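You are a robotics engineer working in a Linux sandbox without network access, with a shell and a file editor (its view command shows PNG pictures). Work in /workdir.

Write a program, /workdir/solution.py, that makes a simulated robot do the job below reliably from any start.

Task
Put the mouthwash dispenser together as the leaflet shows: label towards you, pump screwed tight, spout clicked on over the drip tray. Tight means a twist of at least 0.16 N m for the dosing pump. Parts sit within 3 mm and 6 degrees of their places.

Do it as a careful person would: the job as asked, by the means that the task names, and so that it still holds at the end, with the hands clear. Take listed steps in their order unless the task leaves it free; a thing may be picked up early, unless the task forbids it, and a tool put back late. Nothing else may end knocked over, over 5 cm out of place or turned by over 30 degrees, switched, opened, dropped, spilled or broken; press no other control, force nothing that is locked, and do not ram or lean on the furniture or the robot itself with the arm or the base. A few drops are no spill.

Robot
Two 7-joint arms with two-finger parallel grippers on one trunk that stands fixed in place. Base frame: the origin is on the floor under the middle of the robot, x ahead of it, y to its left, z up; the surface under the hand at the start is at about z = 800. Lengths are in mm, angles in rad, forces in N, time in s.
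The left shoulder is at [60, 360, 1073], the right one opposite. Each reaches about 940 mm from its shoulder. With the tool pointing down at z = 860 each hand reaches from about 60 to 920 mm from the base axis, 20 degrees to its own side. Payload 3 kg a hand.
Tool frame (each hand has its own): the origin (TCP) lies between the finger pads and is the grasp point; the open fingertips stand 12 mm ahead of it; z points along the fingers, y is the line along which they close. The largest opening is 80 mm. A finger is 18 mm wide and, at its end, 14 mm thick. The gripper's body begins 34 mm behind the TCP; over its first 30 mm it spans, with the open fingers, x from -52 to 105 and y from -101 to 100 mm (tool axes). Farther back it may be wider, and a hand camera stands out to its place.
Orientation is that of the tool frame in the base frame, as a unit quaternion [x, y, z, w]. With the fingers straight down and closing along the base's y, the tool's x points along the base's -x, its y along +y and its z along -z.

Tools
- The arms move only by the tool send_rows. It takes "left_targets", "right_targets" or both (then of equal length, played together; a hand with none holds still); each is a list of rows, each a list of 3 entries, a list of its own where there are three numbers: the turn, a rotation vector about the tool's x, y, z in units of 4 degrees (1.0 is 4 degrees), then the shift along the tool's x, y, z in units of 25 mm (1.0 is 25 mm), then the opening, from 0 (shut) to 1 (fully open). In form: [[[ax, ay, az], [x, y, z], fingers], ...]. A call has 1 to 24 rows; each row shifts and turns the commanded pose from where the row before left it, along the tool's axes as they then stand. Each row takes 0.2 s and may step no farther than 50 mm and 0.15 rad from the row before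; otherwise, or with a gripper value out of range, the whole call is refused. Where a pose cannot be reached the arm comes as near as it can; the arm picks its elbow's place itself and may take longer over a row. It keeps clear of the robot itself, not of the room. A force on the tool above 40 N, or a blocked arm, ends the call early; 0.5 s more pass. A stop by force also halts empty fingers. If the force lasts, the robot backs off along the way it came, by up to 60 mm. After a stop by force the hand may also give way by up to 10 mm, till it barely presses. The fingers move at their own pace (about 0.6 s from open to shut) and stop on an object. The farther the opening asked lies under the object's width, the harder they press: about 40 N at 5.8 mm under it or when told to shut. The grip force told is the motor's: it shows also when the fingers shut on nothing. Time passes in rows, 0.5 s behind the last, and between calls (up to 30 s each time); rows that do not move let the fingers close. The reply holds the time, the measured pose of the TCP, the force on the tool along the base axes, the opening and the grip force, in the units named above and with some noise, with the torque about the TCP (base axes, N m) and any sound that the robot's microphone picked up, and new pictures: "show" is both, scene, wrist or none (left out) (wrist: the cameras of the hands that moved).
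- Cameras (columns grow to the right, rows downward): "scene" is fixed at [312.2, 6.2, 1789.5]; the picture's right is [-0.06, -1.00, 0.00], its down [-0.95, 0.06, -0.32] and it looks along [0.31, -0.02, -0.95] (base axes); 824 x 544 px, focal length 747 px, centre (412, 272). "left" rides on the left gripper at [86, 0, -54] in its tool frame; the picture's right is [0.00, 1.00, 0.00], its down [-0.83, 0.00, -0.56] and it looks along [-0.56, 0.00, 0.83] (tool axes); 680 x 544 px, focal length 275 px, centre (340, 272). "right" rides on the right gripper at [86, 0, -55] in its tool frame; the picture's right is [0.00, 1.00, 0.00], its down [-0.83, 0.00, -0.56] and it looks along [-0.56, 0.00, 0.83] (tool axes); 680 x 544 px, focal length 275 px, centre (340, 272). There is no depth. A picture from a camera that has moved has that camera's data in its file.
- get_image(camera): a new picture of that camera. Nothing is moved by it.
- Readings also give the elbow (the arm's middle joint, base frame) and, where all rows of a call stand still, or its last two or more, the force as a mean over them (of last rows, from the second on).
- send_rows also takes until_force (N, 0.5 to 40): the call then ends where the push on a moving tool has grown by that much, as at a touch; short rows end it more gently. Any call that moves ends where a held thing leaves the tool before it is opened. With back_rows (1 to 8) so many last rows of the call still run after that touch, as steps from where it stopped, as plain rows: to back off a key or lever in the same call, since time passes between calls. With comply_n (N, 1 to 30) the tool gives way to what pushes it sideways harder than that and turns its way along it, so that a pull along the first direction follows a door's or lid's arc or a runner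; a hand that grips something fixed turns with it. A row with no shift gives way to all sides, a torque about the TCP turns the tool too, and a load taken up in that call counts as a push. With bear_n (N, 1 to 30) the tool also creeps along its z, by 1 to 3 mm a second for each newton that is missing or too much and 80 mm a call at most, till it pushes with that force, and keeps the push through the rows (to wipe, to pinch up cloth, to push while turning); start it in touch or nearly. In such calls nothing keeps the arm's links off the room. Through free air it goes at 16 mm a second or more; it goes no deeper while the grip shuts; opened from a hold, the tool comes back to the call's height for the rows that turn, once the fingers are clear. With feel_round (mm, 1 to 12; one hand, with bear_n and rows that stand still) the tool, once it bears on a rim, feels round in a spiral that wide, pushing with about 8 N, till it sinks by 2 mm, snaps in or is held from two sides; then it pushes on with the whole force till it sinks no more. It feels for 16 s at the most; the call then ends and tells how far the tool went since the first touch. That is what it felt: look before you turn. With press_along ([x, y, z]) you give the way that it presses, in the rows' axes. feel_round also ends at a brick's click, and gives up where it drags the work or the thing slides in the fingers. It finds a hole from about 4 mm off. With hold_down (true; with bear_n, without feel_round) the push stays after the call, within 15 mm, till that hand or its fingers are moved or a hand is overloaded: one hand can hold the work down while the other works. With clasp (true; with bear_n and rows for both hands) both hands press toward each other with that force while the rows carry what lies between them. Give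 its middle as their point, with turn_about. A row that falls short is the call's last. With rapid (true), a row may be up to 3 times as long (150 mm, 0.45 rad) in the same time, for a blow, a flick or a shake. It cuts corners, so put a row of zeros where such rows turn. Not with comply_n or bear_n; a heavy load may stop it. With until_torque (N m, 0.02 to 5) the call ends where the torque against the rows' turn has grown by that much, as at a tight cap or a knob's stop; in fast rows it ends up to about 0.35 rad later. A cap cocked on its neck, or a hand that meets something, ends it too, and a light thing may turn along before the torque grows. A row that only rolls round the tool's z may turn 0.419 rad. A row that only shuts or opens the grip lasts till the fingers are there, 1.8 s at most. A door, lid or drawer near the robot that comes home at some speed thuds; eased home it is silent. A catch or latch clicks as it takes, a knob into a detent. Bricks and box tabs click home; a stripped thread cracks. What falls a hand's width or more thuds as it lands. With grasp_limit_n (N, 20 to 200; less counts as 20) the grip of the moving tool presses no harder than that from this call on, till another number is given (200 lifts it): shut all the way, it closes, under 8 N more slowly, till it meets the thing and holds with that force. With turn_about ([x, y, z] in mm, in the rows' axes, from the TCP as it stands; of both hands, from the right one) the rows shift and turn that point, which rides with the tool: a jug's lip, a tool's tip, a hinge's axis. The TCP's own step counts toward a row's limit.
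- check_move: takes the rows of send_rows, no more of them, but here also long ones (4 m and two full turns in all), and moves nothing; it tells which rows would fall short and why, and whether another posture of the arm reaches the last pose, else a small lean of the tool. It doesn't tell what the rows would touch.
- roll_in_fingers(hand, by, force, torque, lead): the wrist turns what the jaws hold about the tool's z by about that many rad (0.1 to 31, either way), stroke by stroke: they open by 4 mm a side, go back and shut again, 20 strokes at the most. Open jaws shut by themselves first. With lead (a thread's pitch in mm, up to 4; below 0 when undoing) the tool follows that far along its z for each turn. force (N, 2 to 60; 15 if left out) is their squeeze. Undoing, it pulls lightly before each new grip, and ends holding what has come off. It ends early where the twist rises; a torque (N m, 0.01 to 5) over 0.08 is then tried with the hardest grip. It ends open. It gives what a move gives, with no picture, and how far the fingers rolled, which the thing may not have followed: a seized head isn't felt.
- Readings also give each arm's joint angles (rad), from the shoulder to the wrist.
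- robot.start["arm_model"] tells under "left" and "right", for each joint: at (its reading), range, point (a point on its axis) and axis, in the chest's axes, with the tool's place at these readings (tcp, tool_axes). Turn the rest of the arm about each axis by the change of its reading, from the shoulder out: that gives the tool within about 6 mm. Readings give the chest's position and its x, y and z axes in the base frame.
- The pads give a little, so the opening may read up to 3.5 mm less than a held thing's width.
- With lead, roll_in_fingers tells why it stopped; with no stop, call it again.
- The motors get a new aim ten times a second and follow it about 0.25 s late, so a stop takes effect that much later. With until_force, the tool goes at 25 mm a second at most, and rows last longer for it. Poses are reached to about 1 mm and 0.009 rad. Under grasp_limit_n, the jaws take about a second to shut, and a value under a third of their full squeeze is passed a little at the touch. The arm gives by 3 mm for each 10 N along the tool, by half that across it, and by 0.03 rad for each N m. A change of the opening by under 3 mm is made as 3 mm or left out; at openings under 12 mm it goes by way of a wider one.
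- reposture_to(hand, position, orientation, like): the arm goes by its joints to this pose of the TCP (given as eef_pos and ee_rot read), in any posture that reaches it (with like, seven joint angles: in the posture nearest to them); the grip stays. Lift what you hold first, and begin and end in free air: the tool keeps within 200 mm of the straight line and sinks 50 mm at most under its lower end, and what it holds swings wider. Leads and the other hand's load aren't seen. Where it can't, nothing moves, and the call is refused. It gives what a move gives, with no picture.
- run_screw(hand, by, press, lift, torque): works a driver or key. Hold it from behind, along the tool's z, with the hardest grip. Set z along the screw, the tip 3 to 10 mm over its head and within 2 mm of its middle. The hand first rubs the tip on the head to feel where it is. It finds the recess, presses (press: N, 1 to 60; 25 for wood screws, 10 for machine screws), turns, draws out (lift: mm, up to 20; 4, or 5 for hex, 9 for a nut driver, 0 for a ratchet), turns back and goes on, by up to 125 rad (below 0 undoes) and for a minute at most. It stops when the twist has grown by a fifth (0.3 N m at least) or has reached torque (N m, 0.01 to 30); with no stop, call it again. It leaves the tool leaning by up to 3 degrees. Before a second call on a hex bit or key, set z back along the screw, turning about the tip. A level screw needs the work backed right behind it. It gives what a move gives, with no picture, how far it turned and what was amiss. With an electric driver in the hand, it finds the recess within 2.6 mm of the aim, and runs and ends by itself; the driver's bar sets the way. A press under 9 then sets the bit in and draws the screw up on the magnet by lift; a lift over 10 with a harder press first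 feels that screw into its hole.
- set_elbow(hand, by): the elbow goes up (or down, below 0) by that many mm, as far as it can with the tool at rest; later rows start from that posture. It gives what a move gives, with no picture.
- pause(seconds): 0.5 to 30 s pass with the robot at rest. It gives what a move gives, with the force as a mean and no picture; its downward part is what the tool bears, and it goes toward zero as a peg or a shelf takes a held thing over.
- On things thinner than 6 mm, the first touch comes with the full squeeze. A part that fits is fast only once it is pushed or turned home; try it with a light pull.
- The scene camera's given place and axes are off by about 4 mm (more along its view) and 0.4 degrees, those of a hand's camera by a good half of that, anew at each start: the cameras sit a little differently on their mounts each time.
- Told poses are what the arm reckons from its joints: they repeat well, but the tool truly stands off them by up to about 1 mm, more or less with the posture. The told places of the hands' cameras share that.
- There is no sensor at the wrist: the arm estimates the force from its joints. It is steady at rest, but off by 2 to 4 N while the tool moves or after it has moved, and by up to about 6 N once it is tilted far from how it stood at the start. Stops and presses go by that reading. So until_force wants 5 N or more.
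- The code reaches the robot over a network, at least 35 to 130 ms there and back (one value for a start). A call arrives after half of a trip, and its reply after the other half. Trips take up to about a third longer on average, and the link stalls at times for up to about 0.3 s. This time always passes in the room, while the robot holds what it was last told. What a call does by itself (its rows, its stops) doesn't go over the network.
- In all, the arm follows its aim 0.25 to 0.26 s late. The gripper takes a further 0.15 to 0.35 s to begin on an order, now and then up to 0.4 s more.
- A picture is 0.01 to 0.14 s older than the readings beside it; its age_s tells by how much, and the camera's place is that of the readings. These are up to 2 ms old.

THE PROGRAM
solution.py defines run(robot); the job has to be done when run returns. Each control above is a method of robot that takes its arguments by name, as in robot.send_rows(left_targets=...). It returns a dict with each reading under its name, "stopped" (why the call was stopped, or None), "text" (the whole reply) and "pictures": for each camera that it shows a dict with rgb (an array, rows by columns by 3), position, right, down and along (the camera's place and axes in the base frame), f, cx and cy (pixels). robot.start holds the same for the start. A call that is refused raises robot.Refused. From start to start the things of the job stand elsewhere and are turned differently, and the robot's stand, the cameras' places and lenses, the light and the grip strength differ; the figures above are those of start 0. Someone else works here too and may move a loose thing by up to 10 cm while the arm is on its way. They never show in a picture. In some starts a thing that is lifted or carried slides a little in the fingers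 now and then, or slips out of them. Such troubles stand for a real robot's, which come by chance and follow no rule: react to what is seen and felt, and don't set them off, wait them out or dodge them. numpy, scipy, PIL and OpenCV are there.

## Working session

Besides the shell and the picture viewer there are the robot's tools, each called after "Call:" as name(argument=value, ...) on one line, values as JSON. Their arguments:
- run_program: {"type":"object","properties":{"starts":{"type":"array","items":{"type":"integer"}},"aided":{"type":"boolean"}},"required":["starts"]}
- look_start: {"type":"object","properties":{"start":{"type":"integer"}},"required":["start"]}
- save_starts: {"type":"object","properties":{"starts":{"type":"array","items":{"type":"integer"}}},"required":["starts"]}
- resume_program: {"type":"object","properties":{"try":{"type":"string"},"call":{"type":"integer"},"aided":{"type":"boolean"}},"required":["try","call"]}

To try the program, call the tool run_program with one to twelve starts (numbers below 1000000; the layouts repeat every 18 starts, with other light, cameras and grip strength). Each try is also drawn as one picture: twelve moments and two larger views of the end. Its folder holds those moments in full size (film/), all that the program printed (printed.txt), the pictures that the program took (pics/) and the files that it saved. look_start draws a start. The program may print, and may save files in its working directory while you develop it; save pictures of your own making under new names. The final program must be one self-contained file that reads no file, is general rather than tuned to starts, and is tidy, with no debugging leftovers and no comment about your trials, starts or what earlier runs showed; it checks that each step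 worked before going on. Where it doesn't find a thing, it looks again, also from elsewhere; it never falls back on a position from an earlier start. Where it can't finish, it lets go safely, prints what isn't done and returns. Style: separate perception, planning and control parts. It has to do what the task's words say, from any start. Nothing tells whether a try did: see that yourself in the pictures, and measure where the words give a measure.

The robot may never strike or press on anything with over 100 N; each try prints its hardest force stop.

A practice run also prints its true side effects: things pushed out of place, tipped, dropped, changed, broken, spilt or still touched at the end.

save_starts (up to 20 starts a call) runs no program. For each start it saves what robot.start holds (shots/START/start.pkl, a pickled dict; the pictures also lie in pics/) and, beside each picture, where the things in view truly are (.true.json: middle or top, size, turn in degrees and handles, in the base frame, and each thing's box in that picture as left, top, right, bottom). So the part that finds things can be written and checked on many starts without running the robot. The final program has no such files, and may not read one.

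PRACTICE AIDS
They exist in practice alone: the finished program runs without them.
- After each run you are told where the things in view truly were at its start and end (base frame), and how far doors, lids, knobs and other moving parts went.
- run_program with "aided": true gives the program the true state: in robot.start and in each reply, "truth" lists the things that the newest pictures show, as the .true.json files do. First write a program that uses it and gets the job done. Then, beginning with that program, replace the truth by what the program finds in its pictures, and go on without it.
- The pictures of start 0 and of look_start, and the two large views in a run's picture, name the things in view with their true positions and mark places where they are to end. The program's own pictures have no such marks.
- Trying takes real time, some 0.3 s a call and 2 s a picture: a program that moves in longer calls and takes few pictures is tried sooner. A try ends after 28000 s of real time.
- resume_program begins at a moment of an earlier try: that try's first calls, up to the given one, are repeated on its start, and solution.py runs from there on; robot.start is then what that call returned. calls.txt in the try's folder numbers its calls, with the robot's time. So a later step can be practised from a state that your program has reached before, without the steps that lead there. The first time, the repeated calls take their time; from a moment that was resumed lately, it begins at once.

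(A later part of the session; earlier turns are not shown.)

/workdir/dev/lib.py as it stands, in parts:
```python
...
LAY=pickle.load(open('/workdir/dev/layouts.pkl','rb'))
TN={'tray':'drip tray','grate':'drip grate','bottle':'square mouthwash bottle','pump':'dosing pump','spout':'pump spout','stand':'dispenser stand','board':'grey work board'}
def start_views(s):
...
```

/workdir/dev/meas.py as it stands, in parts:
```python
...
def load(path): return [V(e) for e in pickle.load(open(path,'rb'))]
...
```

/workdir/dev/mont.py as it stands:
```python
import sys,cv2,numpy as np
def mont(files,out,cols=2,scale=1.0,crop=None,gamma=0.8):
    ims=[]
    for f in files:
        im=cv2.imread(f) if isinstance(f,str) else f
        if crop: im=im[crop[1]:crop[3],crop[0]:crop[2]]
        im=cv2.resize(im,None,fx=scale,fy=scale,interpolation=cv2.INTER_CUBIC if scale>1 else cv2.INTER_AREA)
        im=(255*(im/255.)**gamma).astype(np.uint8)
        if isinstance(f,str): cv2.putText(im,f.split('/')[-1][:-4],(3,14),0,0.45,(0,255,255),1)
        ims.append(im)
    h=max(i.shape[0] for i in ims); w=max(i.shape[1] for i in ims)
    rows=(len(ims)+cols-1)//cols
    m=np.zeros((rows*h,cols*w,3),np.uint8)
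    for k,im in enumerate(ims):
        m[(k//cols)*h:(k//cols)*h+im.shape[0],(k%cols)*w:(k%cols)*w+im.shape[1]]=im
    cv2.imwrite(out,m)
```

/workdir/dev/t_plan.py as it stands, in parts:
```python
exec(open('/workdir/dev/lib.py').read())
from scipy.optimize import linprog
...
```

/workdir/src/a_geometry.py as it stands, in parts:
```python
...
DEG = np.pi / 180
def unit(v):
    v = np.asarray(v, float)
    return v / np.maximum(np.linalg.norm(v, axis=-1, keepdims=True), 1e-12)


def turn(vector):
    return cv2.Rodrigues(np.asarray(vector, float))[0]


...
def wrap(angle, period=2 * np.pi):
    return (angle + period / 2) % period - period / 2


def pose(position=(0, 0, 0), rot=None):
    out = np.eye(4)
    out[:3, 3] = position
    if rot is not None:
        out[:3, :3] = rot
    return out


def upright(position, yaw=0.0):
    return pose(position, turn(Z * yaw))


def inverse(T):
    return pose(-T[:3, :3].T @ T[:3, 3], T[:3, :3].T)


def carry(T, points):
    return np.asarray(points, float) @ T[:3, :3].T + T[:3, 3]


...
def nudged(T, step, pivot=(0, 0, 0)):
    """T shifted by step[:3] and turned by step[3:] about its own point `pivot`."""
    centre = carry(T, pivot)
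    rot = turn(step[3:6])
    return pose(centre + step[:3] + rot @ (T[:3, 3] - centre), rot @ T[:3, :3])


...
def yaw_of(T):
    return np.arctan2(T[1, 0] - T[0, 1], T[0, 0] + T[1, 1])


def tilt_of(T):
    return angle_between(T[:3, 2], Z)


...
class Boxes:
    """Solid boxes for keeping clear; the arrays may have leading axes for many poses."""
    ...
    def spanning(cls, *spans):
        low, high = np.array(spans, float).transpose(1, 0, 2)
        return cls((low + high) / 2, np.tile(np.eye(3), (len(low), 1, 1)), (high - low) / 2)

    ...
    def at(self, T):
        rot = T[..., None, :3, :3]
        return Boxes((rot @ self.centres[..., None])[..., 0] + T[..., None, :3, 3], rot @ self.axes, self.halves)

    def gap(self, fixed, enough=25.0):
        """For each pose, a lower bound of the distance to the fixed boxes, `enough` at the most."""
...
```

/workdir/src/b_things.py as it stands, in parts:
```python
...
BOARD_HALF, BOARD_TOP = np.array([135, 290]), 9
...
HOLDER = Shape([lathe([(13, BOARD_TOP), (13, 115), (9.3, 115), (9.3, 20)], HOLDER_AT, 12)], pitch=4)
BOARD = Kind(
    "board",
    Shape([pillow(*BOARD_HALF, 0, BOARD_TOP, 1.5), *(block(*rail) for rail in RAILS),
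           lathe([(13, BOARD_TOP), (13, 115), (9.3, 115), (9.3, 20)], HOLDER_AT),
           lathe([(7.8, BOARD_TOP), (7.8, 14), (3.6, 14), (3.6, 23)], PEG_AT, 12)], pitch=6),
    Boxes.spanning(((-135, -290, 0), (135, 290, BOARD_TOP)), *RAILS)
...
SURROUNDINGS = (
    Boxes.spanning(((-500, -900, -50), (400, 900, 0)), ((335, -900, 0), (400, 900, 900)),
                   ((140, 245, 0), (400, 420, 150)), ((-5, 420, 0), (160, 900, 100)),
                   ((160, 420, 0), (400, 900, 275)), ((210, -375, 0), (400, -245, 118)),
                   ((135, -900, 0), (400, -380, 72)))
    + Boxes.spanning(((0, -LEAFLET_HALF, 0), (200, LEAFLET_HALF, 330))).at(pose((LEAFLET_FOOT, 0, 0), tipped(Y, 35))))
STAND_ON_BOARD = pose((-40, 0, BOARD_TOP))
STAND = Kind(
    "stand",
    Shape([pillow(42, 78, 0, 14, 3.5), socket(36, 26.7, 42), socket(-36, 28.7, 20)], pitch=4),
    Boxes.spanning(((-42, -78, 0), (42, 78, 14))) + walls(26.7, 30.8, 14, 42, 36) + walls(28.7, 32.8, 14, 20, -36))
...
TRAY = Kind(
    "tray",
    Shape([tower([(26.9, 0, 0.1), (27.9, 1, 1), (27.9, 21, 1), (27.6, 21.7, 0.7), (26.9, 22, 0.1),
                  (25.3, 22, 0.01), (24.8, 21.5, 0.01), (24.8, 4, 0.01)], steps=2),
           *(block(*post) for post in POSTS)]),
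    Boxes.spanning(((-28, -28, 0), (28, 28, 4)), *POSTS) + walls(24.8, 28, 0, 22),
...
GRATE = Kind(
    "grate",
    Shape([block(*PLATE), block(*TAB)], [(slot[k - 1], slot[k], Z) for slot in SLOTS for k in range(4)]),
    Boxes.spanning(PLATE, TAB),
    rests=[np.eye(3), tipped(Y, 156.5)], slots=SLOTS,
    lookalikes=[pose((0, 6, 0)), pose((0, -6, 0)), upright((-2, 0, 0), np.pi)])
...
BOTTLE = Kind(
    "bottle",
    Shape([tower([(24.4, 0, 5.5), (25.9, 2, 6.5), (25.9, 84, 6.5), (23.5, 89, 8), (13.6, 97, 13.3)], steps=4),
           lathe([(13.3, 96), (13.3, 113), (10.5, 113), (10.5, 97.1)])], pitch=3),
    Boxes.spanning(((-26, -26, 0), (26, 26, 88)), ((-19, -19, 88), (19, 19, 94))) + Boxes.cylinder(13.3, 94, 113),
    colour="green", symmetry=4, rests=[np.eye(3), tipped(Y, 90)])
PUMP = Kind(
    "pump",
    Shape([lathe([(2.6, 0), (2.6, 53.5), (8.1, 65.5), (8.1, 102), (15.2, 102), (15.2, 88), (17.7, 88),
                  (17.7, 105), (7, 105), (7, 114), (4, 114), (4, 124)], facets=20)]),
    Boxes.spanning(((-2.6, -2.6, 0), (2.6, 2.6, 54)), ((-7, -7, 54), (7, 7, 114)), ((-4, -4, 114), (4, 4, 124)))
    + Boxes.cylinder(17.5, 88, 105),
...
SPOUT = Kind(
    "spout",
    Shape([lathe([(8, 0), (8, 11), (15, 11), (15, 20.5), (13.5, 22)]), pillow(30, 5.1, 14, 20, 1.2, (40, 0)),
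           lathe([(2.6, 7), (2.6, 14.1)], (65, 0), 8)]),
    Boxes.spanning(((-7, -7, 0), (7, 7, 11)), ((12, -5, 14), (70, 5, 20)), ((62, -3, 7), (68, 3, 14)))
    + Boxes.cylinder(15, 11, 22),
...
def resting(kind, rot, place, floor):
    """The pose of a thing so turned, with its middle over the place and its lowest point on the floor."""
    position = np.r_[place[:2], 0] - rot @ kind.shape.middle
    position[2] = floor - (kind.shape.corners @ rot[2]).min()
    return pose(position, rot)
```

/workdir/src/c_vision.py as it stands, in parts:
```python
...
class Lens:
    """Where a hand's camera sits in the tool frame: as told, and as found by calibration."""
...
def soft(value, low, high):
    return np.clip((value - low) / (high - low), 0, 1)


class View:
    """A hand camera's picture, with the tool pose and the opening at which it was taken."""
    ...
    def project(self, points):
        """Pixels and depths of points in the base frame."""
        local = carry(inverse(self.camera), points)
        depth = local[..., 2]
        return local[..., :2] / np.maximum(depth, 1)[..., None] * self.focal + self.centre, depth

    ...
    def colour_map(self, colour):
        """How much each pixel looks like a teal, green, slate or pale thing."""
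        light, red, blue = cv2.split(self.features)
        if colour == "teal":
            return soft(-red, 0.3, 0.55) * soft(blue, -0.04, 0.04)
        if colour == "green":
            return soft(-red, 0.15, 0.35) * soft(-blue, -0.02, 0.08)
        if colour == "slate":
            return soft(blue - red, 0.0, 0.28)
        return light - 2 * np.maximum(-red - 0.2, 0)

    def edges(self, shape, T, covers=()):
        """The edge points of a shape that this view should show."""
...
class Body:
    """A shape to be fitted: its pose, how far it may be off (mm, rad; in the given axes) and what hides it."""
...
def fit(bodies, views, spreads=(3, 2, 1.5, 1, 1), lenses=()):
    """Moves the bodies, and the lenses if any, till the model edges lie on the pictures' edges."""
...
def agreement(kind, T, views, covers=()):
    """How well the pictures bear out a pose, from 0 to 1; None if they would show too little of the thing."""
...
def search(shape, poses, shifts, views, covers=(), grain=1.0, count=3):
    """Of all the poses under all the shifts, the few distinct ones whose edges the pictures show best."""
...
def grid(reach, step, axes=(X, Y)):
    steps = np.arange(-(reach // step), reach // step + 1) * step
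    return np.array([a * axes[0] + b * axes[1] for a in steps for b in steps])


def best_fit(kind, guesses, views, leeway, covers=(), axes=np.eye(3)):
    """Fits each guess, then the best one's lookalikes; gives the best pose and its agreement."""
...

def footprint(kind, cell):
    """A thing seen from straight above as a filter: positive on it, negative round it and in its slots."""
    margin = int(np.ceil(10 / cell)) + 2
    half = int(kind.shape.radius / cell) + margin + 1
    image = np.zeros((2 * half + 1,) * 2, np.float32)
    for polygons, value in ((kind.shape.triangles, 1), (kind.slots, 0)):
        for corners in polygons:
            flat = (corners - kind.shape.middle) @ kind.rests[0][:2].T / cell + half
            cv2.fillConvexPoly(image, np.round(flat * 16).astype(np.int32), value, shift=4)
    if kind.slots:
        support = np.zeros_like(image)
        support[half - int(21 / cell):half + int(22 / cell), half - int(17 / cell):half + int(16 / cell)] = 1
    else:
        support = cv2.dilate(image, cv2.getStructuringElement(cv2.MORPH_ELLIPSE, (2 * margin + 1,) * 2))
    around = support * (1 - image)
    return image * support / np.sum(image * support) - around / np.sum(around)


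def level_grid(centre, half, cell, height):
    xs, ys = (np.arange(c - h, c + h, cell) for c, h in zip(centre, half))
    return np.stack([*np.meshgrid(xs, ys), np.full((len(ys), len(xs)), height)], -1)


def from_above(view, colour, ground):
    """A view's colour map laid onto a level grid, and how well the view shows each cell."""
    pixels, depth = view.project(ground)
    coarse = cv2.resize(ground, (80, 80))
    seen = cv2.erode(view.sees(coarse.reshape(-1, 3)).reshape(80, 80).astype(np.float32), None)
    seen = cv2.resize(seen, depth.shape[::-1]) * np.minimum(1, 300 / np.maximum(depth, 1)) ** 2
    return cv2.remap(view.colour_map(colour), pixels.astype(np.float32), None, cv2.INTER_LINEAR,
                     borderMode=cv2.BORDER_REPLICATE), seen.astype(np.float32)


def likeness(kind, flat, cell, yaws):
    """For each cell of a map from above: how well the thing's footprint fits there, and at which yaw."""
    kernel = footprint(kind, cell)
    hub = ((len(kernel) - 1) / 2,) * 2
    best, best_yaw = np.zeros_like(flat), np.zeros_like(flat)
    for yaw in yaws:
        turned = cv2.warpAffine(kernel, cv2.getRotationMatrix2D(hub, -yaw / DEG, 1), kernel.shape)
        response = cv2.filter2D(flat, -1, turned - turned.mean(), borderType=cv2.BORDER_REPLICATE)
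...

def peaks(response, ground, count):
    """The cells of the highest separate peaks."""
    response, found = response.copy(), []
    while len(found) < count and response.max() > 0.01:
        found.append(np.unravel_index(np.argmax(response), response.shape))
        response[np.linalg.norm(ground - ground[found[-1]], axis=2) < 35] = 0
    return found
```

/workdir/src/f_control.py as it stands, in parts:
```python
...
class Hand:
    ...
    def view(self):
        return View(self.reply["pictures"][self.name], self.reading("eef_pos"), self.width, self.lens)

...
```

```bash
cd /workdir && export OMP_NUM_THREADS=1 && cat > src/d_scene.py <<'E'


# ======================================================================================
# Perception: what is where
# ======================================================================================

TABLE_HEIGHT = 800.0
WORK_AREA = np.array([270, 430])     # half sizes, round the board's middle
CONVINCING = 0.45                    # the agreement from which a thing counts as found

# How far a fit may move a thing: mm along x, y, z and rad about them. IN_JAWS is in the tool's axes.
LOOSE = (6, 6, 5, 0.2, 0.2, 0.2)
LEVEL = (6, 6, 1.5, 0.006, 0.006, 0.1)
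IN_JAWS = (4, 1.5, 4, 0.1, 0.15, 0.1)


def mosaic(maps, unseen=0.0):
    """The weighted mean of (map, weight) pairs from several views."""
    values, weights = np.array(maps).transpose(1, 0, 2, 3)
    return (np.sum(values * weights, 0) + 0.04 * unseen) / (np.sum(weights, 0) + 0.04)


def canonical(kind, T):
    """Of the poses that look the same, a round thing's with its y level and a square one's with the least yaw."""
    if kind.symmetry == 0 and tilt_of(T) > 30 * DEG:
        across = unit(np.cross(Z, T[:3, 2]))
        return pose(T[:3, 3], np.c_[np.cross(across, T[:3, 2]), across, T[:3, 2]])
    return T


class Scene:
    """Where the things of the job are, kept up to date from every new view."""

    def __init__(self):
        self.poses = {}       # a thing that is held or lost has none
        self.views = {}       # for each thing, the views that its pose rests on
        self.seated = set()

    @property
    def board(self):
        return self.poses[BOARD]

    def obstacles(self, *but):
        boxes = SURROUNDINGS.at(self.board)
        for kind, T in self.poses.items():
            if kind not in but:
                boxes += kind.boxes.at(T)
        return boxes

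    def covers(self, but):
        return [(HOLDER if kind is BOARD else kind.shape, T) for kind, T in self.poses.items() if kind is not but]

    def floor(self, place):
        on_board = (np.abs(carry(inverse(self.board), place)[:2]) < BOARD_HALF).all()
        return self.board[2, 3] + BOARD_TOP * on_board

    def clearest(self, kind, T, views, count=4):
        """The views that would show the most of a thing at this pose."""
        shown = [view.edges(kind.shape, T, self.covers(kind)).lengths.sum() for view in views]
        return [views[k] for k in np.argsort(shown)[::-1][:count] if shown[k] > 60]

    def find_board(self, views):
        ground = level_grid((700, 0), (450, 650), 5.0, TABLE_HEIGHT + BOARD_TOP)
        flat = mosaic([from_above(view, BOARD.colour, ground) for view in views], unseen=0.5)
        response, yaws = likeness(BOARD, flat, 5.0, np.arange(-60, 61, 4) * DEG)
        guesses = []
        for cell in peaks(response, ground, 2):
            poses = [upright((*ground[cell][:2], TABLE_HEIGHT), yaws[cell] + a * DEG) for a in range(-4, 5)]
            guesses += search(BOARD.shape, poses, grid(25, 5), views, grain=3, count=1)
        if not guesses:
            return False
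        T, score = best_fit(BOARD, guesses, views, (10, 10, 3, 0.003, 0.003, 0.05))
        if score > 0.25:
            self.poses[BOARD] = T
        return BOARD in self.poses

    def calibrate(self, views):
        """Finds where the cameras sit on the hands, from views of the stand and the board from several sides."""
        bodies = [Body(STAND.shape, self.poses[STAND], (10, 10, 3, 0.003, 0.003, 0.1)),
                  Body(BOARD.shape, self.board, (10, 10, 3, 0.003, 0.003, 0.05))]
        fit(bodies, views, (6, 4, 3, 2, 1.5, 1, 1), list({view.lens for view in views}))
        self.poses[STAND], self.poses[BOARD] = (body.pose for body in bodies)

    def proposals(self, kind, views):
        """Places in the work area that look like the thing from above, the likeliest first."""
        cell = 1.0 if kind.slots else 2.0
        lying = resting(kind, kind.rests[0], self.board[:3, 3], self.board[2, 3] + BOARD_TOP)
        height = carry(lying, kind.slots[0][0] if kind.slots else kind.shape.middle)[2]
        ground = level_grid(self.board[:2, 3], WORK_AREA, cell, height)
        maps = [from_above(view, kind.colour, ground) for view in views]
        if kind.slots:
            response = mosaic([(cv2.dilate(likeness(kind, flat, cell, np.arange(0, 180, 10) * DEG)[0],
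                                           np.ones((15, 15))), seen) for flat, seen in maps])
        else:
            response = likeness(kind, mosaic(maps), cell, np.arange(0, 360 / max(kind.symmetry, 1), 15) * DEG)[0]
        probes = np.tile(np.eye(4), (60 * 90, 1, 1))
        probes[:, :3, 3] = cv2.resize(ground, (60, 90)).reshape(-1, 3)
        probes[:, 2, 3] = self.board[2, 3] + 22
        free = Boxes.spanning((-np.ones(3), np.ones(3))).at(probes).gap(self.obstacles(kind), 2) > 1
        response *= cv2.resize(free.reshape(90, 60).astype(np.float32), response.shape[::-1]) ** 2
        return [ground[cell] for cell in peaks(response, ground, 4)]

    def examine(self, kind, place, rests, views):
        """The best pose for a thing that lies near a place in one of these ways, and its agreement."""
        yaws = np.arange(0, 360 / max(kind.symmetry, 1), 10) * DEG
        poses = [resting(kind, turn(Z * yaw) @ rest, place, self.floor(place)) for rest in rests for yaw in yaws]
        views, covers = self.clearest(kind, poses[0], views), self.covers(kind)
        if not views:
            return poses[0], 0.0
        guesses = []
        tilts = [np.zeros(3)] + [turn(Z * a * DEG) @ X * 12 * DEG for a in range(0, 360, 45)]
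        for T in search(kind.shape, poses, grid(0.45 * kind.shape.radius + 9, 3), views, covers, grain=2, count=2):
            tilted = [nudged(T, np.r_[0, 0, 0, tilt + Z * a * DEG], kind.shape.middle)
                      for tilt in tilts for a in (-4, 4)]
            shifts = np.concatenate([grid(6, 2) + Z * rise for rise in (-8, -4, 0, 4, 8)])
            guesses += search(kind.shape, tilted, shifts, views, covers, grain=1, count=1)
        return best_fit(kind, guesses, views, LOOSE, covers)

    def find(self, kind, views):
        """Searches the views for a thing, lying in the usual way or any other; tells whether it is found."""
        places, results = self.proposals(kind, views), []
        for rests, place in itertools.product((kind.rests[:1], kind.rests[1:]), places):
            if rests and max((score for _, score in results), default=0) < CONVINCING + 0.1:
                results.append(self.examine(kind, place, rests, views))
        T, score = max(results, key=lambda result: result[1], default=(None, 0))
        self.last = [round(s, 2) for _, s in results]
        if score >= CONVINCING:
            self.poses[kind], self.views[kind] = canonical(kind, T), self.clearest(kind, T, views, 3)
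        return score >= CONVINCING
E
cat >> dev/lib.py <<'E'
def load_survey(folder):
    log=pickle.load(open(folder+'/log.pkl','rb')); lenses={}; views=[]
    for e in log:
        lenses.setdefault(e['hand'],Lens(e['told']))
        views.append(View(e['pic'],e['tcp'],e['width'],lenses[e['hand']]))
    return views,lenses
SURVEYS=sorted(glob.glob('/workdir/runs/01[456]_start*'),key=lambda f:int(f.split('start')[1])%18)
def err(kind,T,s):
    t=LAY[s%18][TN[kind.name]]; d=carry(T,kind.shape.middle)-t['centre']
    if kind is PUMP: yaw=np.arctan2(-T[1,2],-T[0,2])
    elif kind is SPOUT: yaw=np.arctan2(T[1,0],T[0,0])
    else: yaw=yaw_of(T)-np.pi/2
    return d,wrap(yaw/DEG-t['yaw'],90 if kind.symmetry==4 else 360),tilt_of(T)/DEG-t['tilt']
E
cat > dev/t_find.py <<'E'
exec(open('/workdir/dev/lib.py').read())
sel=[int(a) for a in sys.argv[1:]] or range(18)
for i in sel:
    f=SURVEYS[i]; s=int(f.split('start')[1]); views,lenses=load_survey(f); sc=Scene(); t0=time.time()
    sc.find_board(views[:2]); S=sc.board@STAND_ON_BOARD; sv=views[2:]
    g=search(STAND.shape,[S@upright((0,0,0),a*DEG) for a in (-6,0,6)],grid(16,4),sv,grain=2,count=1)
    sc.poses[STAND]=g[0]; sc.calibrate(sv)
    tr=np.array(LAY[s%18]['dispenser stand']['centre'])
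    print(s,'stand',sc.poses[STAND][:3,3]-tr+(0,0,21),'board',sc.board[:3,3]-tr-(40,0,-30),'agr %.2f'%agreement(STAND,sc.poses[STAND],sv),'lens',[(l.mount-l.told)[:3,3] for l in lenses.values()],'%.1fs'%(time.time()-t0))
    for kind in (BOTTLE,TRAY,SPOUT,PUMP,GRATE):
        t0=time.time(); ok=sc.find(kind,sv)
        print('    ',kind.name,sc.last,'%s %.1f %.1f'%err(kind,sc.poses[kind],s) if ok else 'NOT FOUND','%.1fs'%(time.time()-t0))
E
(python dev/t_find.py 0 1 2 3 > /tmp/a.txt 2>&1 &  python dev/t_find.py 4 5 6 7 > /tmp/b.txt 2>&1; wait); cat /tmp/a.txt /tmp/b.txt | sed 's/np.float64//g'
```

```text
36 stand [ 0.2 -0.1 -0.8] board [ 0.3 -0.  -1.2] agr 0.75 lens [array([-0. ,  1.1, -2.6]), array([3.9, 0.7, 1.4])] 0.9s
     bottle [(0.73)] [ 0.8  0.4 -1.6] 0.1 0.8 1.0s
     tray [(0.79)] [ 0.4  0.1 -0.9] -0.5 0.2 1.2s
     spout [(0.76)] [ 1.4  0.6 -1.4] -0.1 -0.2 1.7s
     pump [(0.2), (0.34), (0.18), (0.33), (0.22), (0.34), (0.2), (0.33)] NOT FOUND 14.8s
     grate [(0.85)] [-0.2  0.3 -0.5] 0.5 -0.3 5.7s
37 stand [-0.7  0.4  0.1] board [-0.7  0.  -0.8] agr 0.70 lens [array([-0.6,  0.3, -0.1]), array([ 1.3, -1.1, -0.7])] 1.0s
     bottle [(0.68)] [-1.  -0.2 -0.8] -1.6 0.2 1.1s
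     tray [(0.77)] [-1.1  0.2 -1.1] 0.2 0.4 1.3s
     spout [(0.77)] [-0.7 -0.3  0.5] 0.2 -1.7 1.8s
     pump [(0.25), (0.15), (0.11), (0.21), (0.16), (0.12), (0.13), (0.15)] NOT FOUND 9.4s
     grate [(0.81)] [-0.5  0.5  0.6] 0.7 0.6 5.5s
38 stand [ 0.3 -0.1  1. ] board [ 0.5 -0.2  0.2] agr 0.77 lens [array([-0.6,  1.1,  1.9]), array([ 3. , -1.9, -3. ])] 1.0s
     bottle [(0.72)] [ 0.9 -0.1  0.8] -1.5 0.7 1.1s
     tray [(0.79)] [-0.  -0.3  0.6] -0.6 0.4 1.4s
     spout [(0.71)] [2.1 0.3 2.1] 0.1 7.0 1.8s
     pump [(0.33), (0.19), (0.31), (0.23), (0.32), (0.24), (0.31), (0.17)] NOT FOUND 20.2s
     grate [(0.82)] [-0.3 -0.3  1.4] -0.5 0.7 5.6s
39 stand [0.2 0.1 0.5] board [ 0.3  0.1 -0.2] agr 0.75 lens [array([-0.4, -1. , -0.4]), array([ 1. , -0.2, -0.1])] 0.9s
     bottle [(0.75)] [ 0.4  0.2 -0.2] -1.7 0.5 1.0s
     tray [(0.69)] [-0.1  0.   1. ] -0.3 0.6 1.1s
     spout [(0.72)] [ 0.2 -0.2  0.9] -0.1 -0.1 1.6s
     pump [(0.25), (0.23), (0.24), (0.23), (0.25), (0.22), (0.22), (0.22)] NOT FOUND 16.7s
     grate [(0.83)] [-0.   0.   0.6] 0.2 0.3 5.6s
40 stand [ 0.4  0.5 -0.6] board [ 0.6  0.2 -1. ] agr 0.72 lens [array([ 1.1,  1.1, -0.2]), array([ 3.1,  1.2, -2.2])] 0.9s
     bottle [(0.69)] [ 1.2  0.3 -1.8] 1.3 0.7 1.0s
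     tray [(0.7)] [ 0.6  2.1 -1.5] -0.6 0.2 1.2s
     spout [(0.78)] [ 0.7  1.  -0.8] 0.2 -0.5 1.7s
     pump [(0.27), (0.29), (0.32), (0.18), (0.29), (0.24), (0.32), (0.19)] NOT FOUND 19.3s
     grate [(0.77)] [ 0.2  0.5 -0.1] 0.2 0.7 5.6s
41 stand [ 0.2  0.5 -0.2] board [ 0.   0.5 -0.9] agr 0.74 lens [array([-0.5, -3.2, -2.4]), array([ 1.8, -0.4, -1.8])] 1.0s
     bottle [(0.73)] [ 0.1  1.6 -1.2] 1.2 0.3 1.0s
     tray [(0.64)] [-0.   1.1 -0.2] 0.2 1.2 1.3s
     spout [(0.63)] [1.1 0.9 1.3] 2.8 2.5 1.8s
     pump [(0.23), (0.48), (0.22), (0.22), (0.19), (0.47), 0.0, (0.2)] [-209.4 -264.4  -17. ] -39.7 1.9 7.0s
     grate [(0.86)] [-0.4  1.  -0.2] -0.1 0.3 5.8s
42 stand [ 0.2 -0.2 -0.1] board [ 0.4 -0.4 -0.3] agr 0.78 lens [array([ 0.3, -1.7, -0.6]), array([ 1. ,  1.6, -0.9])] 1.0s
     bottle [(0.77)] [ 0.7 -0.  -1.3] 0.1 0.3 1.1s
     tray [(0.75)] [-0.2  0.  -0.2] -0.1 0.4 1.3s
     spout [(0.14), (0.74)] [-0.2 -0.5 -0.6] 0.3 -0.7 3.2s
     pump [(0.25), (0.2), (0.37), (0.2), (0.29), (0.22), (0.21), (0.09)] NOT FOUND 7.7s
     grate [(0.84)] [ 0.2 -0.4 -0.3] 0.2 0.6 5.6s
43 stand [ 0.1 -0.2  1.1] board [ 0.1 -0.8  0.5] agr 0.66 lens [array([ 0.6,  0.5, -3.3]), array([2. , 2.7, 3.4])] 1.0s
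     bottle [(0.73)] [0.6 0.  0.2] 0.3 0.6 1.1s
     tray [(0.68)] [-0.2 -0.1  0.2] 0.2 0.5 1.3s
     spout [(0.73)] [-0.5 -1.1  0.4] 0.2 -0.7 1.7s
     pump [(0.17), (0.07), (0.18), 0.0, (0.12), (0.06), (0.16), (0.09)] NOT FOUND 7.4s
     grate [(0.66)] [ 0.  -0.5  0.6] -1.0 -0.2 5.3s
```

```bash
cd /workdir && export OMP_NUM_THREADS=1 && cat > dev/t_map.py <<'E'
exec(open('/workdir/dev/lib.py').read())
ims=[]
for i in (0,1,3,7,15,13):
    f=SURVEYS[i]; s=int(f.split('start')[1]); views,lenses=load_survey(f); c=LAY[i]['grey work board']['centre']
    ground=level_grid(c[:2],WORK_AREA,2.,826)
    maps=[from_above(v,'pale',ground) for v in views[2:]]
    m=mosaic(maps,np.median(maps[0][0]))
    k=cv2.getStructuringElement(cv2.MORPH_ELLIPSE,(27,27))
    th=mosaic([(soft(cv2.morphologyEx(a,cv2.MORPH_TOPHAT,k),.1,.5),b) for a,b in maps]).astype(np.float32)
    r=likeness(PUMP,th,2.,np.arange(0,360,15)*DEG)[0]
    n=lambda a:np.uint8(255*(a-a.min())/(a.max()-a.min()))
    ims.append(np.vstack([n(m).T[::-1,::-1],n(th).T[::-1,::-1],n(r).T[::-1,::-1]]))
cv2.imwrite('v/a.png',np.vstack([np.hstack(ims[:3]),np.hstack(ims[3:])]))
E
python dev/t_map.py
```

```text
(no output)
```

View /workdir/v/a.png

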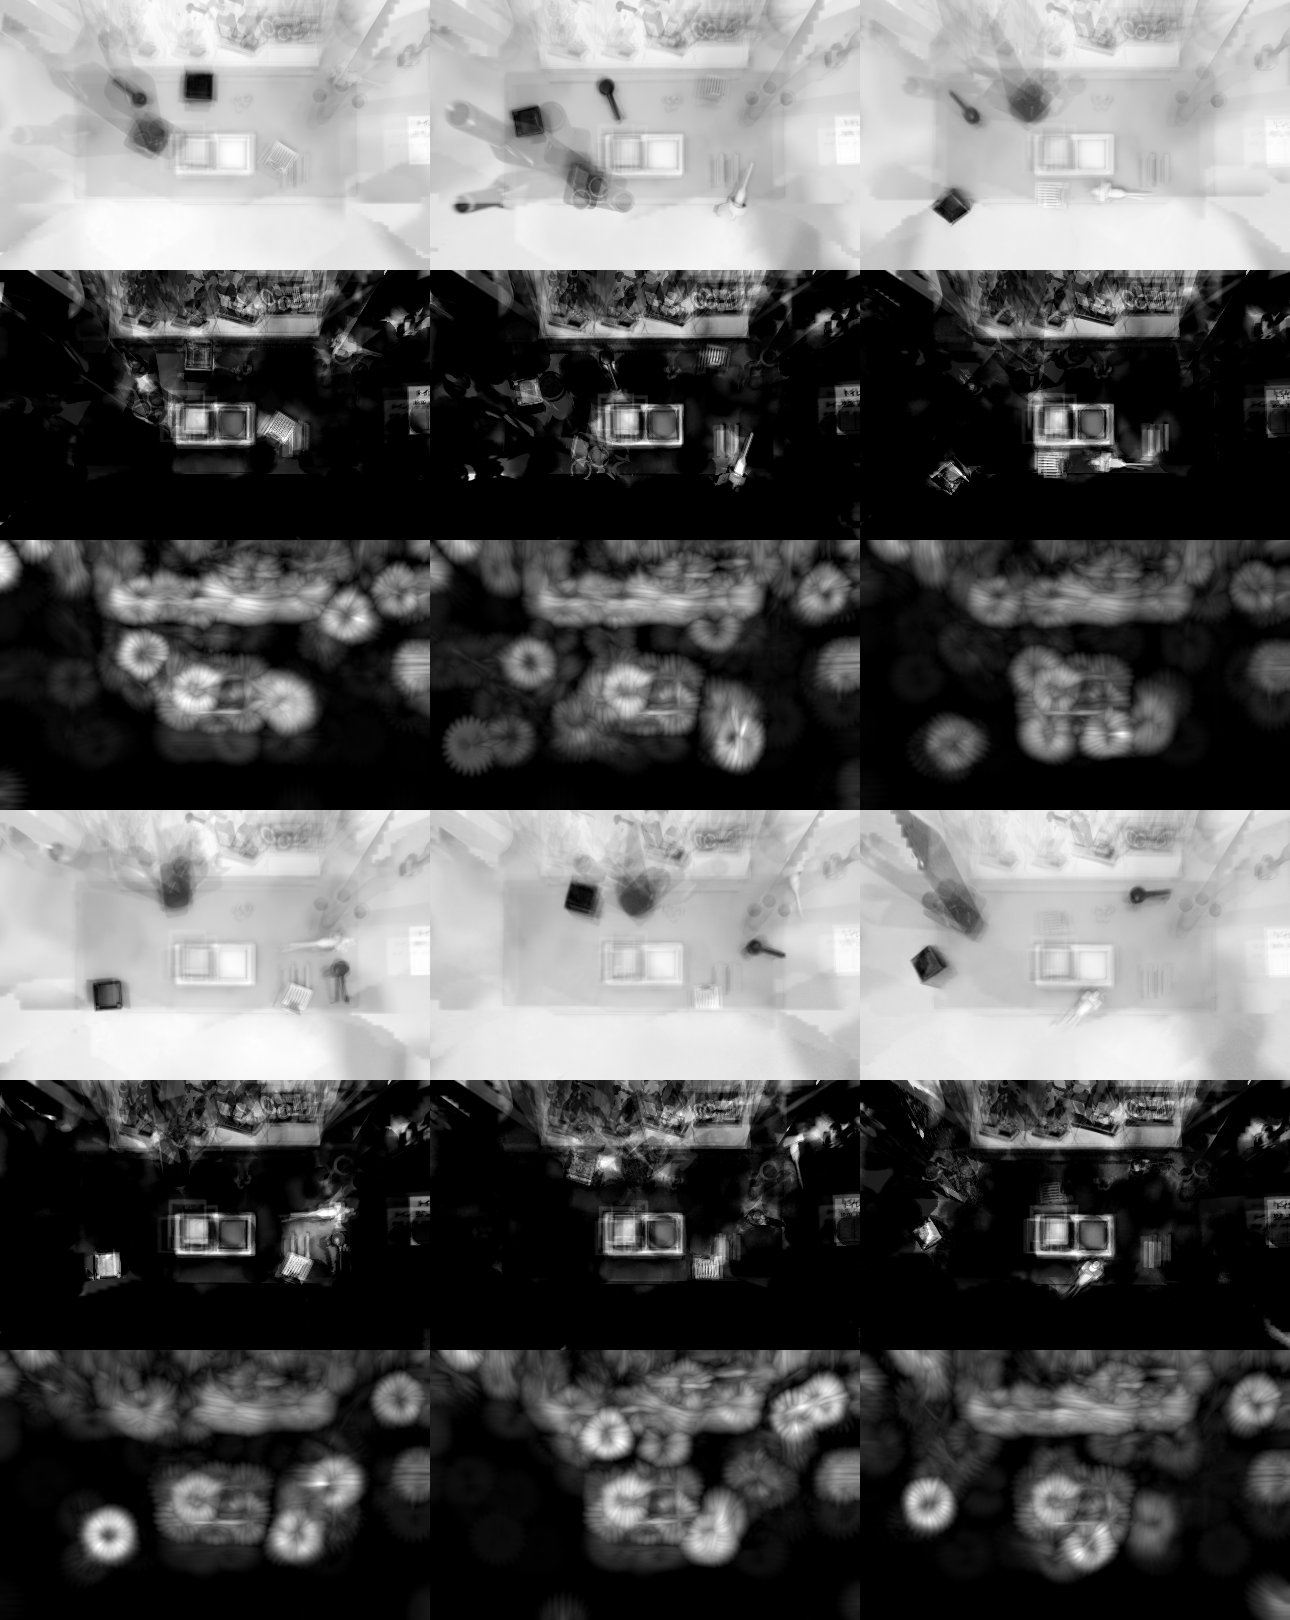

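```bash
cd /workdir && export OMP_NUM_THREADS=1 && python - <<'E'
p='src/c_vision.py'; s=open(p).read()
s=s.replace("        return light - 2 * np.maximum(-red - 0.2, 0)\n","        return light - (red + blue) / 3 + np.minimum(np.minimum(red, blue), 0)\n")
a=s.index('def footprint'); b=s.index('def peaks')
s=s[:a]+'''def footprint(kind, cell):
    """A thing as it usually lies, seen from straight above: 1 on it, 0 round it and in its slots."""
    half = int((kind.shape.radius + 14) / cell)
    image = np.zeros((2 * half + 1,) * 2, np.float32)
    for polygons, value in ((kind.shape.triangles, 1), (kind.slots, 0)):
        for corners in polygons:
            flat = (corners - kind.shape.middle) @ kind.rests[0][:2].T / cell + half
            cv2.fillConvexPoly(image, np.round(flat * 16).astype(np.int32), value, shift=4)
    return image


def contrast(image, reach):
    return image - cv2.GaussianBlur(image, (0, 0), reach)


def blob_filter(image, margin):
    """A filter that is positive on a footprint and negative round it."""
    around = cv2.dilate(image, cv2.getStructuringElement(cv2.MORPH_ELLIPSE, (2 * margin + 1,) * 2)) - image
    return image / image.sum() - around / around.sum()


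def level_grid(centre, half, cell, height):
    xs, ys = (np.arange(c - h, c + h, cell) for c, h in zip(centre, half))
    return np.stack([*np.meshgrid(xs, ys), np.full((len(ys), len(xs)), height)], -1)


def from_above(view, colour, ground, known=()):
    """A view's colour map laid onto a level grid, and how well the view shows each cell past the known shapes."""
    pixels, depth = view.project(ground)
    pixels = pixels.astype(np.float32)
    free = np.ones(view.rgb.shape[:2], np.float32)
    for shape, T in [*view.covers, *known]:
        corners, distance = view.project(carry(T, shape.corners))
        if distance.max() > 5:
            cv2.fillConvexPoly(free, cv2.convexHull(np.clip(corners, -9999, 9999).astype(np.int32)), 0)
    seen = cv2.remap(cv2.erode(free, np.ones((5, 5))), pixels, None, cv2.INTER_NEAREST) * (depth > 20)
    flat = cv2.remap(view.colour_map(colour), pixels, None, cv2.INTER_LINEAR, borderMode=cv2.BORDER_REPLICATE)
    return flat, (seen * np.minimum(1, 300 / np.maximum(depth, 1)) ** 2).astype(np.float32)


def likeness(flat, kernel, yaws):
    """For each cell of a map from above: how well the filter fits there, and at which yaw."""
    hub = ((len(kernel) - 1) / 2,) * 2
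    best, best_yaw = np.zeros_like(flat), np.zeros_like(flat)
    for yaw in yaws:
        turned = cv2.warpAffine(kernel, cv2.getRotationMatrix2D(hub, -yaw / DEG, 1), kernel.shape)
        response = cv2.filter2D(flat, -1, turned - turned.mean(), borderType=cv2.BORDER_REPLICATE)
        best_yaw[response > best] = yaw
        best = np.maximum(best, response)
    return best, best_yaw


'''+s[b:]
open(p,'w').write(s)
p='src/d_scene.py'; s=open(p).read()
s=s.replace("likeness(BOARD, flat, 5.0, np.arange(-60, 61, 4) * DEG)","likeness(flat, blob_filter(footprint(BOARD, 5.0), 2), np.arange(-60, 61, 4) * DEG)")
a=s.index("        maps = [from_above(view, kind.colour"); b=s.index("        probes = np.tile")
s=s[:a]+'''        maps = [from_above(view, kind.colour, ground, self.covers(kind)) for view in views]
        image, yaws = footprint(kind, cell), np.arange(0, 360 / max(kind.symmetry, 1), 8) * DEG
        if kind.colour == "pale":
            outline, slack = contrast(image, 2), np.ones((int(14 / cell),) * 2)
            outline /= np.abs(outline).sum()
            yaws = yaws[yaws < np.pi] if kind.slots else yaws
            response = mosaic([(cv2.dilate(likeness(np.tanh(contrast(flat, 2) / 0.04) * (seen > 0), outline, yaws)[0],
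                                           slack), seen) for flat, seen in maps])
            response = cv2.GaussianBlur(response, (0, 0), 3 / cell)
        else:
            response = likeness(mosaic(maps), blob_filter(image, 6), yaws)[0]
'''+s[b:]
open(p,'w').write(s)
E
sed -i 's/(BOTTLE,TRAY,SPOUT,PUMP,GRATE)/(BOTTLE,TRAY,SPOUT,GRATE,PUMP)/' dev/t_find.py
(python dev/t_find.py 0 1 2 3 4 5 6 7 8 > /tmp/a.txt 2>&1 &  python dev/t_find.py 9 10 11 12 13 14 15 16 17 > /tmp/b.txt 2>&1; wait); cat /tmp/a.txt /tmp/b.txt | sed 's/np.float64//g' | cut -c1-120
```

```text
36 stand [ 0.2 -0.1 -0.8] board [ 0.3 -0.  -1.2] agr 0.75 lens [array([-0. ,  1.1, -2.6]), array([3.9, 0.7, 1.4])] 1.0s
     bottle [(0.73)] [ 0.8  0.4 -1.6] 0.1 0.8 1.2s
     tray [(0.79)] [ 0.4  0.1 -0.9] -0.5 0.2 1.4s
     spout [(0.71)] [ 2.8 -0.2 -2. ] 1.3 8.1 1.8s
     grate [(0.82)] [-0.3  0.3 -0.5] 0.6 -0.2 6.3s
     pump [(0.72)] [ 0.   0.5 -1.3] 0.6 -1.3 4.2s
37 stand [-0.7  0.4  0.1] board [-0.7  0.  -0.8] agr 0.70 lens [array([-0.6,  0.3, -0.1]), array([ 1.3, -1.1, -0.7])] 0.
     bottle [(0.68)] [-1.  -0.2 -0.8] -1.6 0.2 1.1s
     tray [(0.77)] [-1.1  0.2 -1.1] 0.2 0.4 1.3s
     spout [(0.77)] [-0.7 -0.3  0.5] 0.2 -1.7 1.8s
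     grate [(0.77)] [ 0.2  0.8 -0.9] 0.5 0.9 6.4s
     pump [(0.71)] [-0.4 -0.5 -0.2] 90.0 0.3 4.1s
38 stand [ 0.3 -0.1  1. ] board [ 0.5 -0.2  0.2] agr 0.77 lens [array([-0.6,  1.1,  1.9]), array([ 3. , -1.9, -3. ])] 0.
     bottle [(0.72)] [ 0.9 -0.1  0.8] -1.5 0.7 1.1s
     tray [(0.79)] [ 0.  -0.3  0.6] -0.6 0.4 1.3s
     spout [(0.71)] [2.1 0.3 2.1] 0.1 7.0 1.9s
     grate [(0.82)] [-0.3 -0.3  1.4] -0.5 0.7 6.8s
     pump [(0.74)] [0.5 0.3 1.4] 0.3 0.3 4.3s
39 stand [0.2 0.1 0.5] board [ 0.3  0.1 -0.2] agr 0.75 lens [array([-0.4, -1. , -0.4]), array([ 1. , -0.2, -0.1])] 1.0s
     bottle [(0.75)] [ 0.4  0.2 -0.2] -1.7 0.5 1.1s
     tray [(0.69)] [-0.1  0.   1. ] -0.3 0.6 1.3s
     spout [(0.72)] [ 0.2 -0.2  0.9] -0.1 -0.2 2.0s
     grate [(0.83)] [-0.   0.   0.6] 0.2 0.3 6.5s
     pump [(0.71)] [0.2 0.3 0.1] 0.3 0.4 4.2s
40 stand [ 0.4  0.5 -0.6] board [ 0.6  0.2 -1. ] agr 0.72 lens [array([ 1.1,  1.1, -0.2]), array([ 3.1,  1.2, -2.2])] 0.
     bottle [(0.69)] [ 1.2  0.3 -1.8] 1.3 0.7 1.1s
     tray [(0.69)] [ 1.1  1.6 -1.3] 0.1 -0.8 1.3s
     spout [(0.78)] [ 0.7  1.  -0.8] 0.2 -0.5 2.0s
     grate [(0.77)] [ 0.2  0.5 -0.1] 0.2 0.7 6.6s
     pump [(0.7)] [ 0.3  0.6 -0.9] -0.2 0.4 4.1s
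41 stand [ 0.2  0.5 -0.2] board [ 0.   0.5 -0.9] agr 0.74 lens [array([-0.5, -3.2, -2.4]), array([ 1.8, -0.4, -1.8])] 0.
     bottle [(0.73)] [ 0.1  1.6 -1.3] 1.0 0.4 1.0s
     tray [(0.64)] [-0.   1.1 -0.2] 0.2 1.3 1.2s
     spout [(0.63)] [1.2 0.9 1.3] 2.8 2.5 1.8s
     grate [(0.85)] [-0.4  0.9 -0.2] -0.0 0.4 6.5s
     pump [(0.7)] [ 0.5  0.5 -0.5] 0.2 0.9 4.4s
42 stand [ 0.2 -0.2 -0.1] board [ 0.4 -0.4 -0.3] agr 0.78 lens [array([ 0.3, -1.7, -0.6]), array([ 1. ,  1.6, -0.9])] 0.
     bottle [(0.77)] [ 0.7 -0.  -1.3] 0.1 0.3 1.1s
     tray [(0.75)] [-0.2  0.  -0.2] -0.1 0.4 1.3s
     spout [(0.74)] [-0.2 -0.5 -0.6] 0.2 -0.7 1.8s
     grate [(0.84)] [ 0.2 -0.4 -0.3] 0.2 0.6 6.6s
     pump [(0.77)] [ 0.2 -0.1 -0.2] -0.5 0.3 4.6s
43 stand [ 0.1 -0.2  1.1] board [ 0.1 -0.8  0.5] agr 0.66 lens [array([ 0.6,  0.5, -3.3]), array([2. , 2.7, 3.4])] 1.1s
     bottle [(0.73)] [0.6 0.  0.2] 0.3 0.6 1.2s
     tray [(0.68)] [-0.2 -0.1  0.2] 0.2 0.5 1.4s
     spout [(0.73)] [-0.5 -1.1  0.4] 0.2 -0.7 2.0s
     grate [(0.6)] [-0.1 -1.1  2.6] -1.6 -0.4 6.2s
     pump [(0.65)] [-0.3 -1.4  0.7] -0.1 0.7 4.2s
44 stand [-0.5  0.7  1.9] board [-0.1  1.   0.8] agr 0.68 lens [array([ 1. , -0.4, -4.8]), array([-0.6,  1.2,  1.7])] 0.
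     bottle [(0.65)] [ 0.  -0.5  0.7] -0.4 1.3 1.0s
     tray [(0.65)] [-0.3  0.6  1.4] 0.3 0.4 1.3s
     spout [(0.65)] [ 0.6 -0.4  1.8] 0.8 5.3 1.8s
     grate [(0.82)] [0.6 1.3 1.5] 0.8 -0.9 6.2s
     pump [(0.63)] [0.5 0.4 0.6] -0.0 1.0 4.2s
45 stand [-0.8  0.1  1.5] board [-0.6  0.3 -0.1] agr 0.71 lens [array([-1.1,  1.5, -3.2]), array([ 1.4, -0. ,  1. ])] 1.
     bottle [(0.72)] [-0.7 -0.2  0.9] -3.1 0.7 1.1s
     tray [(0.68)] [ 0.5 -0.4  1.6] 1.0 -3.0 1.4s
     spout [(0.76)] [-1.  -1.3  1.3] -0.0 -2.2 1.8s
     grate [(0.81)] [-0.8  0.9  1.3] -0.1 -0.4 6.3s
     pump [(0.66)] [-1.3  1.1  0.5] -0.4 0.4 4.1s
46 stand [ 0.2  0.1 -0.1] board [ 0.3 -0.  -0.3] agr 0.77 lens [array([-0.1, -0.1,  1. ]), array([-2.4,  0.1,  2.5])] 1.
     bottle [(0.76)] [ 1.   0.2 -0.9] 1.3 0.6 1.0s
     tray [(0.81)] [ 0.4  0.4 -0. ] 0.3 0.4 1.3s
     spout [(0.77)] [ 0.2 -0.4 -0.1] -0.4 -0.5 1.8s
     grate [(0.88)] [-0.2  0.4 -0.4] -0.3 0.4 6.4s
     pump [(0.72)] [-0.1 -0.1  0.7] -1.4 0.7 4.3s
47 stand [ 0.1 -0.   0.8] board [ 0.3 -0.2 -0.2] agr 0.73 lens [array([ 1.1,  1.8, -2.1]), array([ 0.3, -2.8, -1.7])] 1.
     bottle [(0.71)] [ 0.2 -0.3  0. ] -1.0 0.5 1.0s
     tray [(0.74)] [-0.2 -0.4  0.3] -0.9 0.5 1.2s
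     spout [(0.74)] [ 0.2 -0.   0.2] 0.1 0.7 1.8s
     grate [(0.73)] [ 0.3 -1.  -0.1] -0.0 1.0 6.4s
     pump [(0.73)] [-0.8 -1.   1.6] 1.3 0.2 4.4s
12 stand [0.1 1.1 0.1] board [ 0.1  1.1 -1.2] agr 0.63 lens [array([ 1.5, -0.1, -1. ]), array([-1.8,  1.3, -0.5])] 1.0s
     bottle [(0.68)] [ 0.8  0.4 -1.2] 0.7 0.8 1.1s
     tray [(0.68)] [ 1.1  0.7 -0.6] -0.1 0.5 1.4s
     spout [(0.7)] [ 0.9  0.5 -0.1] 0.6 -0.3 1.9s
     grate [(0.24), (0.65)] [-0.9  0.5 -0.8] -1.0 -1.0 9.0s
     pump [(0.62)] [-0.7  2.   0. ] -0.4 0.3 4.4s
49 stand [-0.3 -0.2  0.3] board [-0.  -0.3 -0.8] agr 0.70 lens [array([ 0.5, -0.1, -1.6]), array([-2.6,  1.2,  2.2])] 1.
     bottle [(0.68)] [ 0.3 -0.2 -0.9] -0.8 0.3 1.1s
     tray [(0.67)] [-0.2 -0.  -0.6] 0.2 1.0 1.3s
     spout [(0.73)] [ 1.7 -0.2 -0.6] -0.9 9.3 2.0s
     grate [(0.8)] [-0.4 -0.5  0.9] -0.2 0.3 6.8s
     pump [(0.23), (0.71)] [-0.3  0.3 -0.2] -0.1 -0.0 6.0s
50 stand [-0.4  0.4  1.1] board [0.1 0.3 0.1] agr 0.71 lens [array([-0.9,  0.8, -1.4]), array([-0.3,  1.3, -0. ])] 1.0s
     bottle [(0.69)] [ 0.2  0.8 -1.4] 0.1 0.2 1.0s
     tray [(0.79)] [0.2 0.1 0.6] -0.6 0.5 1.4s
     spout [(0.75)] [-0.4 -0.1  0.7] -0.3 0.2 2.0s
     grate [(0.82)] [-0.6  0.   1.9] 0.1 0.5 6.5s
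     pump [(0.6)] [0.4 0.7 0.7] 1.2 -1.9 4.1s
51 stand [ 0.2 -0.2  0.6] board [ 0.5 -0.3 -0.3] agr 0.69 lens [array([ 3.5, -2.5, -1. ]), array([-1.2, -2. , -2.3])] 0.
     bottle [(0.72)] [ 1.   0.1 -0.1] -0.3 1.1 1.0s
     tray [(0.73)] [ 0.4 -0.1  0.8] 0.6 0.4 1.4s
     spout [(0.75)] [ 0.  -0.4 -0.1] -0.3 0.3 2.0s
     grate [(0.83)] [ 0.1 -0.7  0.9] -0.1 0.2 6.7s
     pump [(0.63)] [-1.2  1.2  2.9] -94.0 0.2 4.3s
16 stand [ 0.  -0.   0.2] board [ 0.1 -0.3 -0.4] agr 0.74 lens [array([-3.6, -0.6,  4.2]), array([ 5.4,  0.1, -2.5])] 1.
     bottle [(0.74)] [ 0.5  0.4 -1.2] 0.3 0.5 1.1s
     tray [(0.62)] [-0.3  0.8 -0.6] -0.5 0.6 1.2s
     spout [(0.73)] [ 0.   0.1 -0.2] 0.4 0.5 1.7s
     grate [(0.82)] [-0.4 -0.5  0.2] 0.5 0.2 6.2s
     pump [(0.76)] [-0.2 -0.6  0.2] 1.8 0.4 3.8s
53 stand [0.  0.1 0.4] board [ 0.3  0.1 -0.8] agr 0.72 lens [array([-4.4,  0.1,  1.2]), array([-0.6,  2.3,  0.6])] 1.0s
     bottle [(0.66)] [ 0.2 -0.6 -0.3] -0.2 0.2 1.1s
     tray [(0.63)] [-0.6  0.3  0.5] 0.4 0.1 1.3s
     spout [(0.76)] [ 0.6  0.2 -0.2] -0.3 -0.7 1.8s
     grate [(0.68)] [-0.7  0.7 -1.1] 0.4 1.1 6.0s
     pump [(0.71)] [0.2 0.1 0.2] -0.3 0.7 4.4s
```

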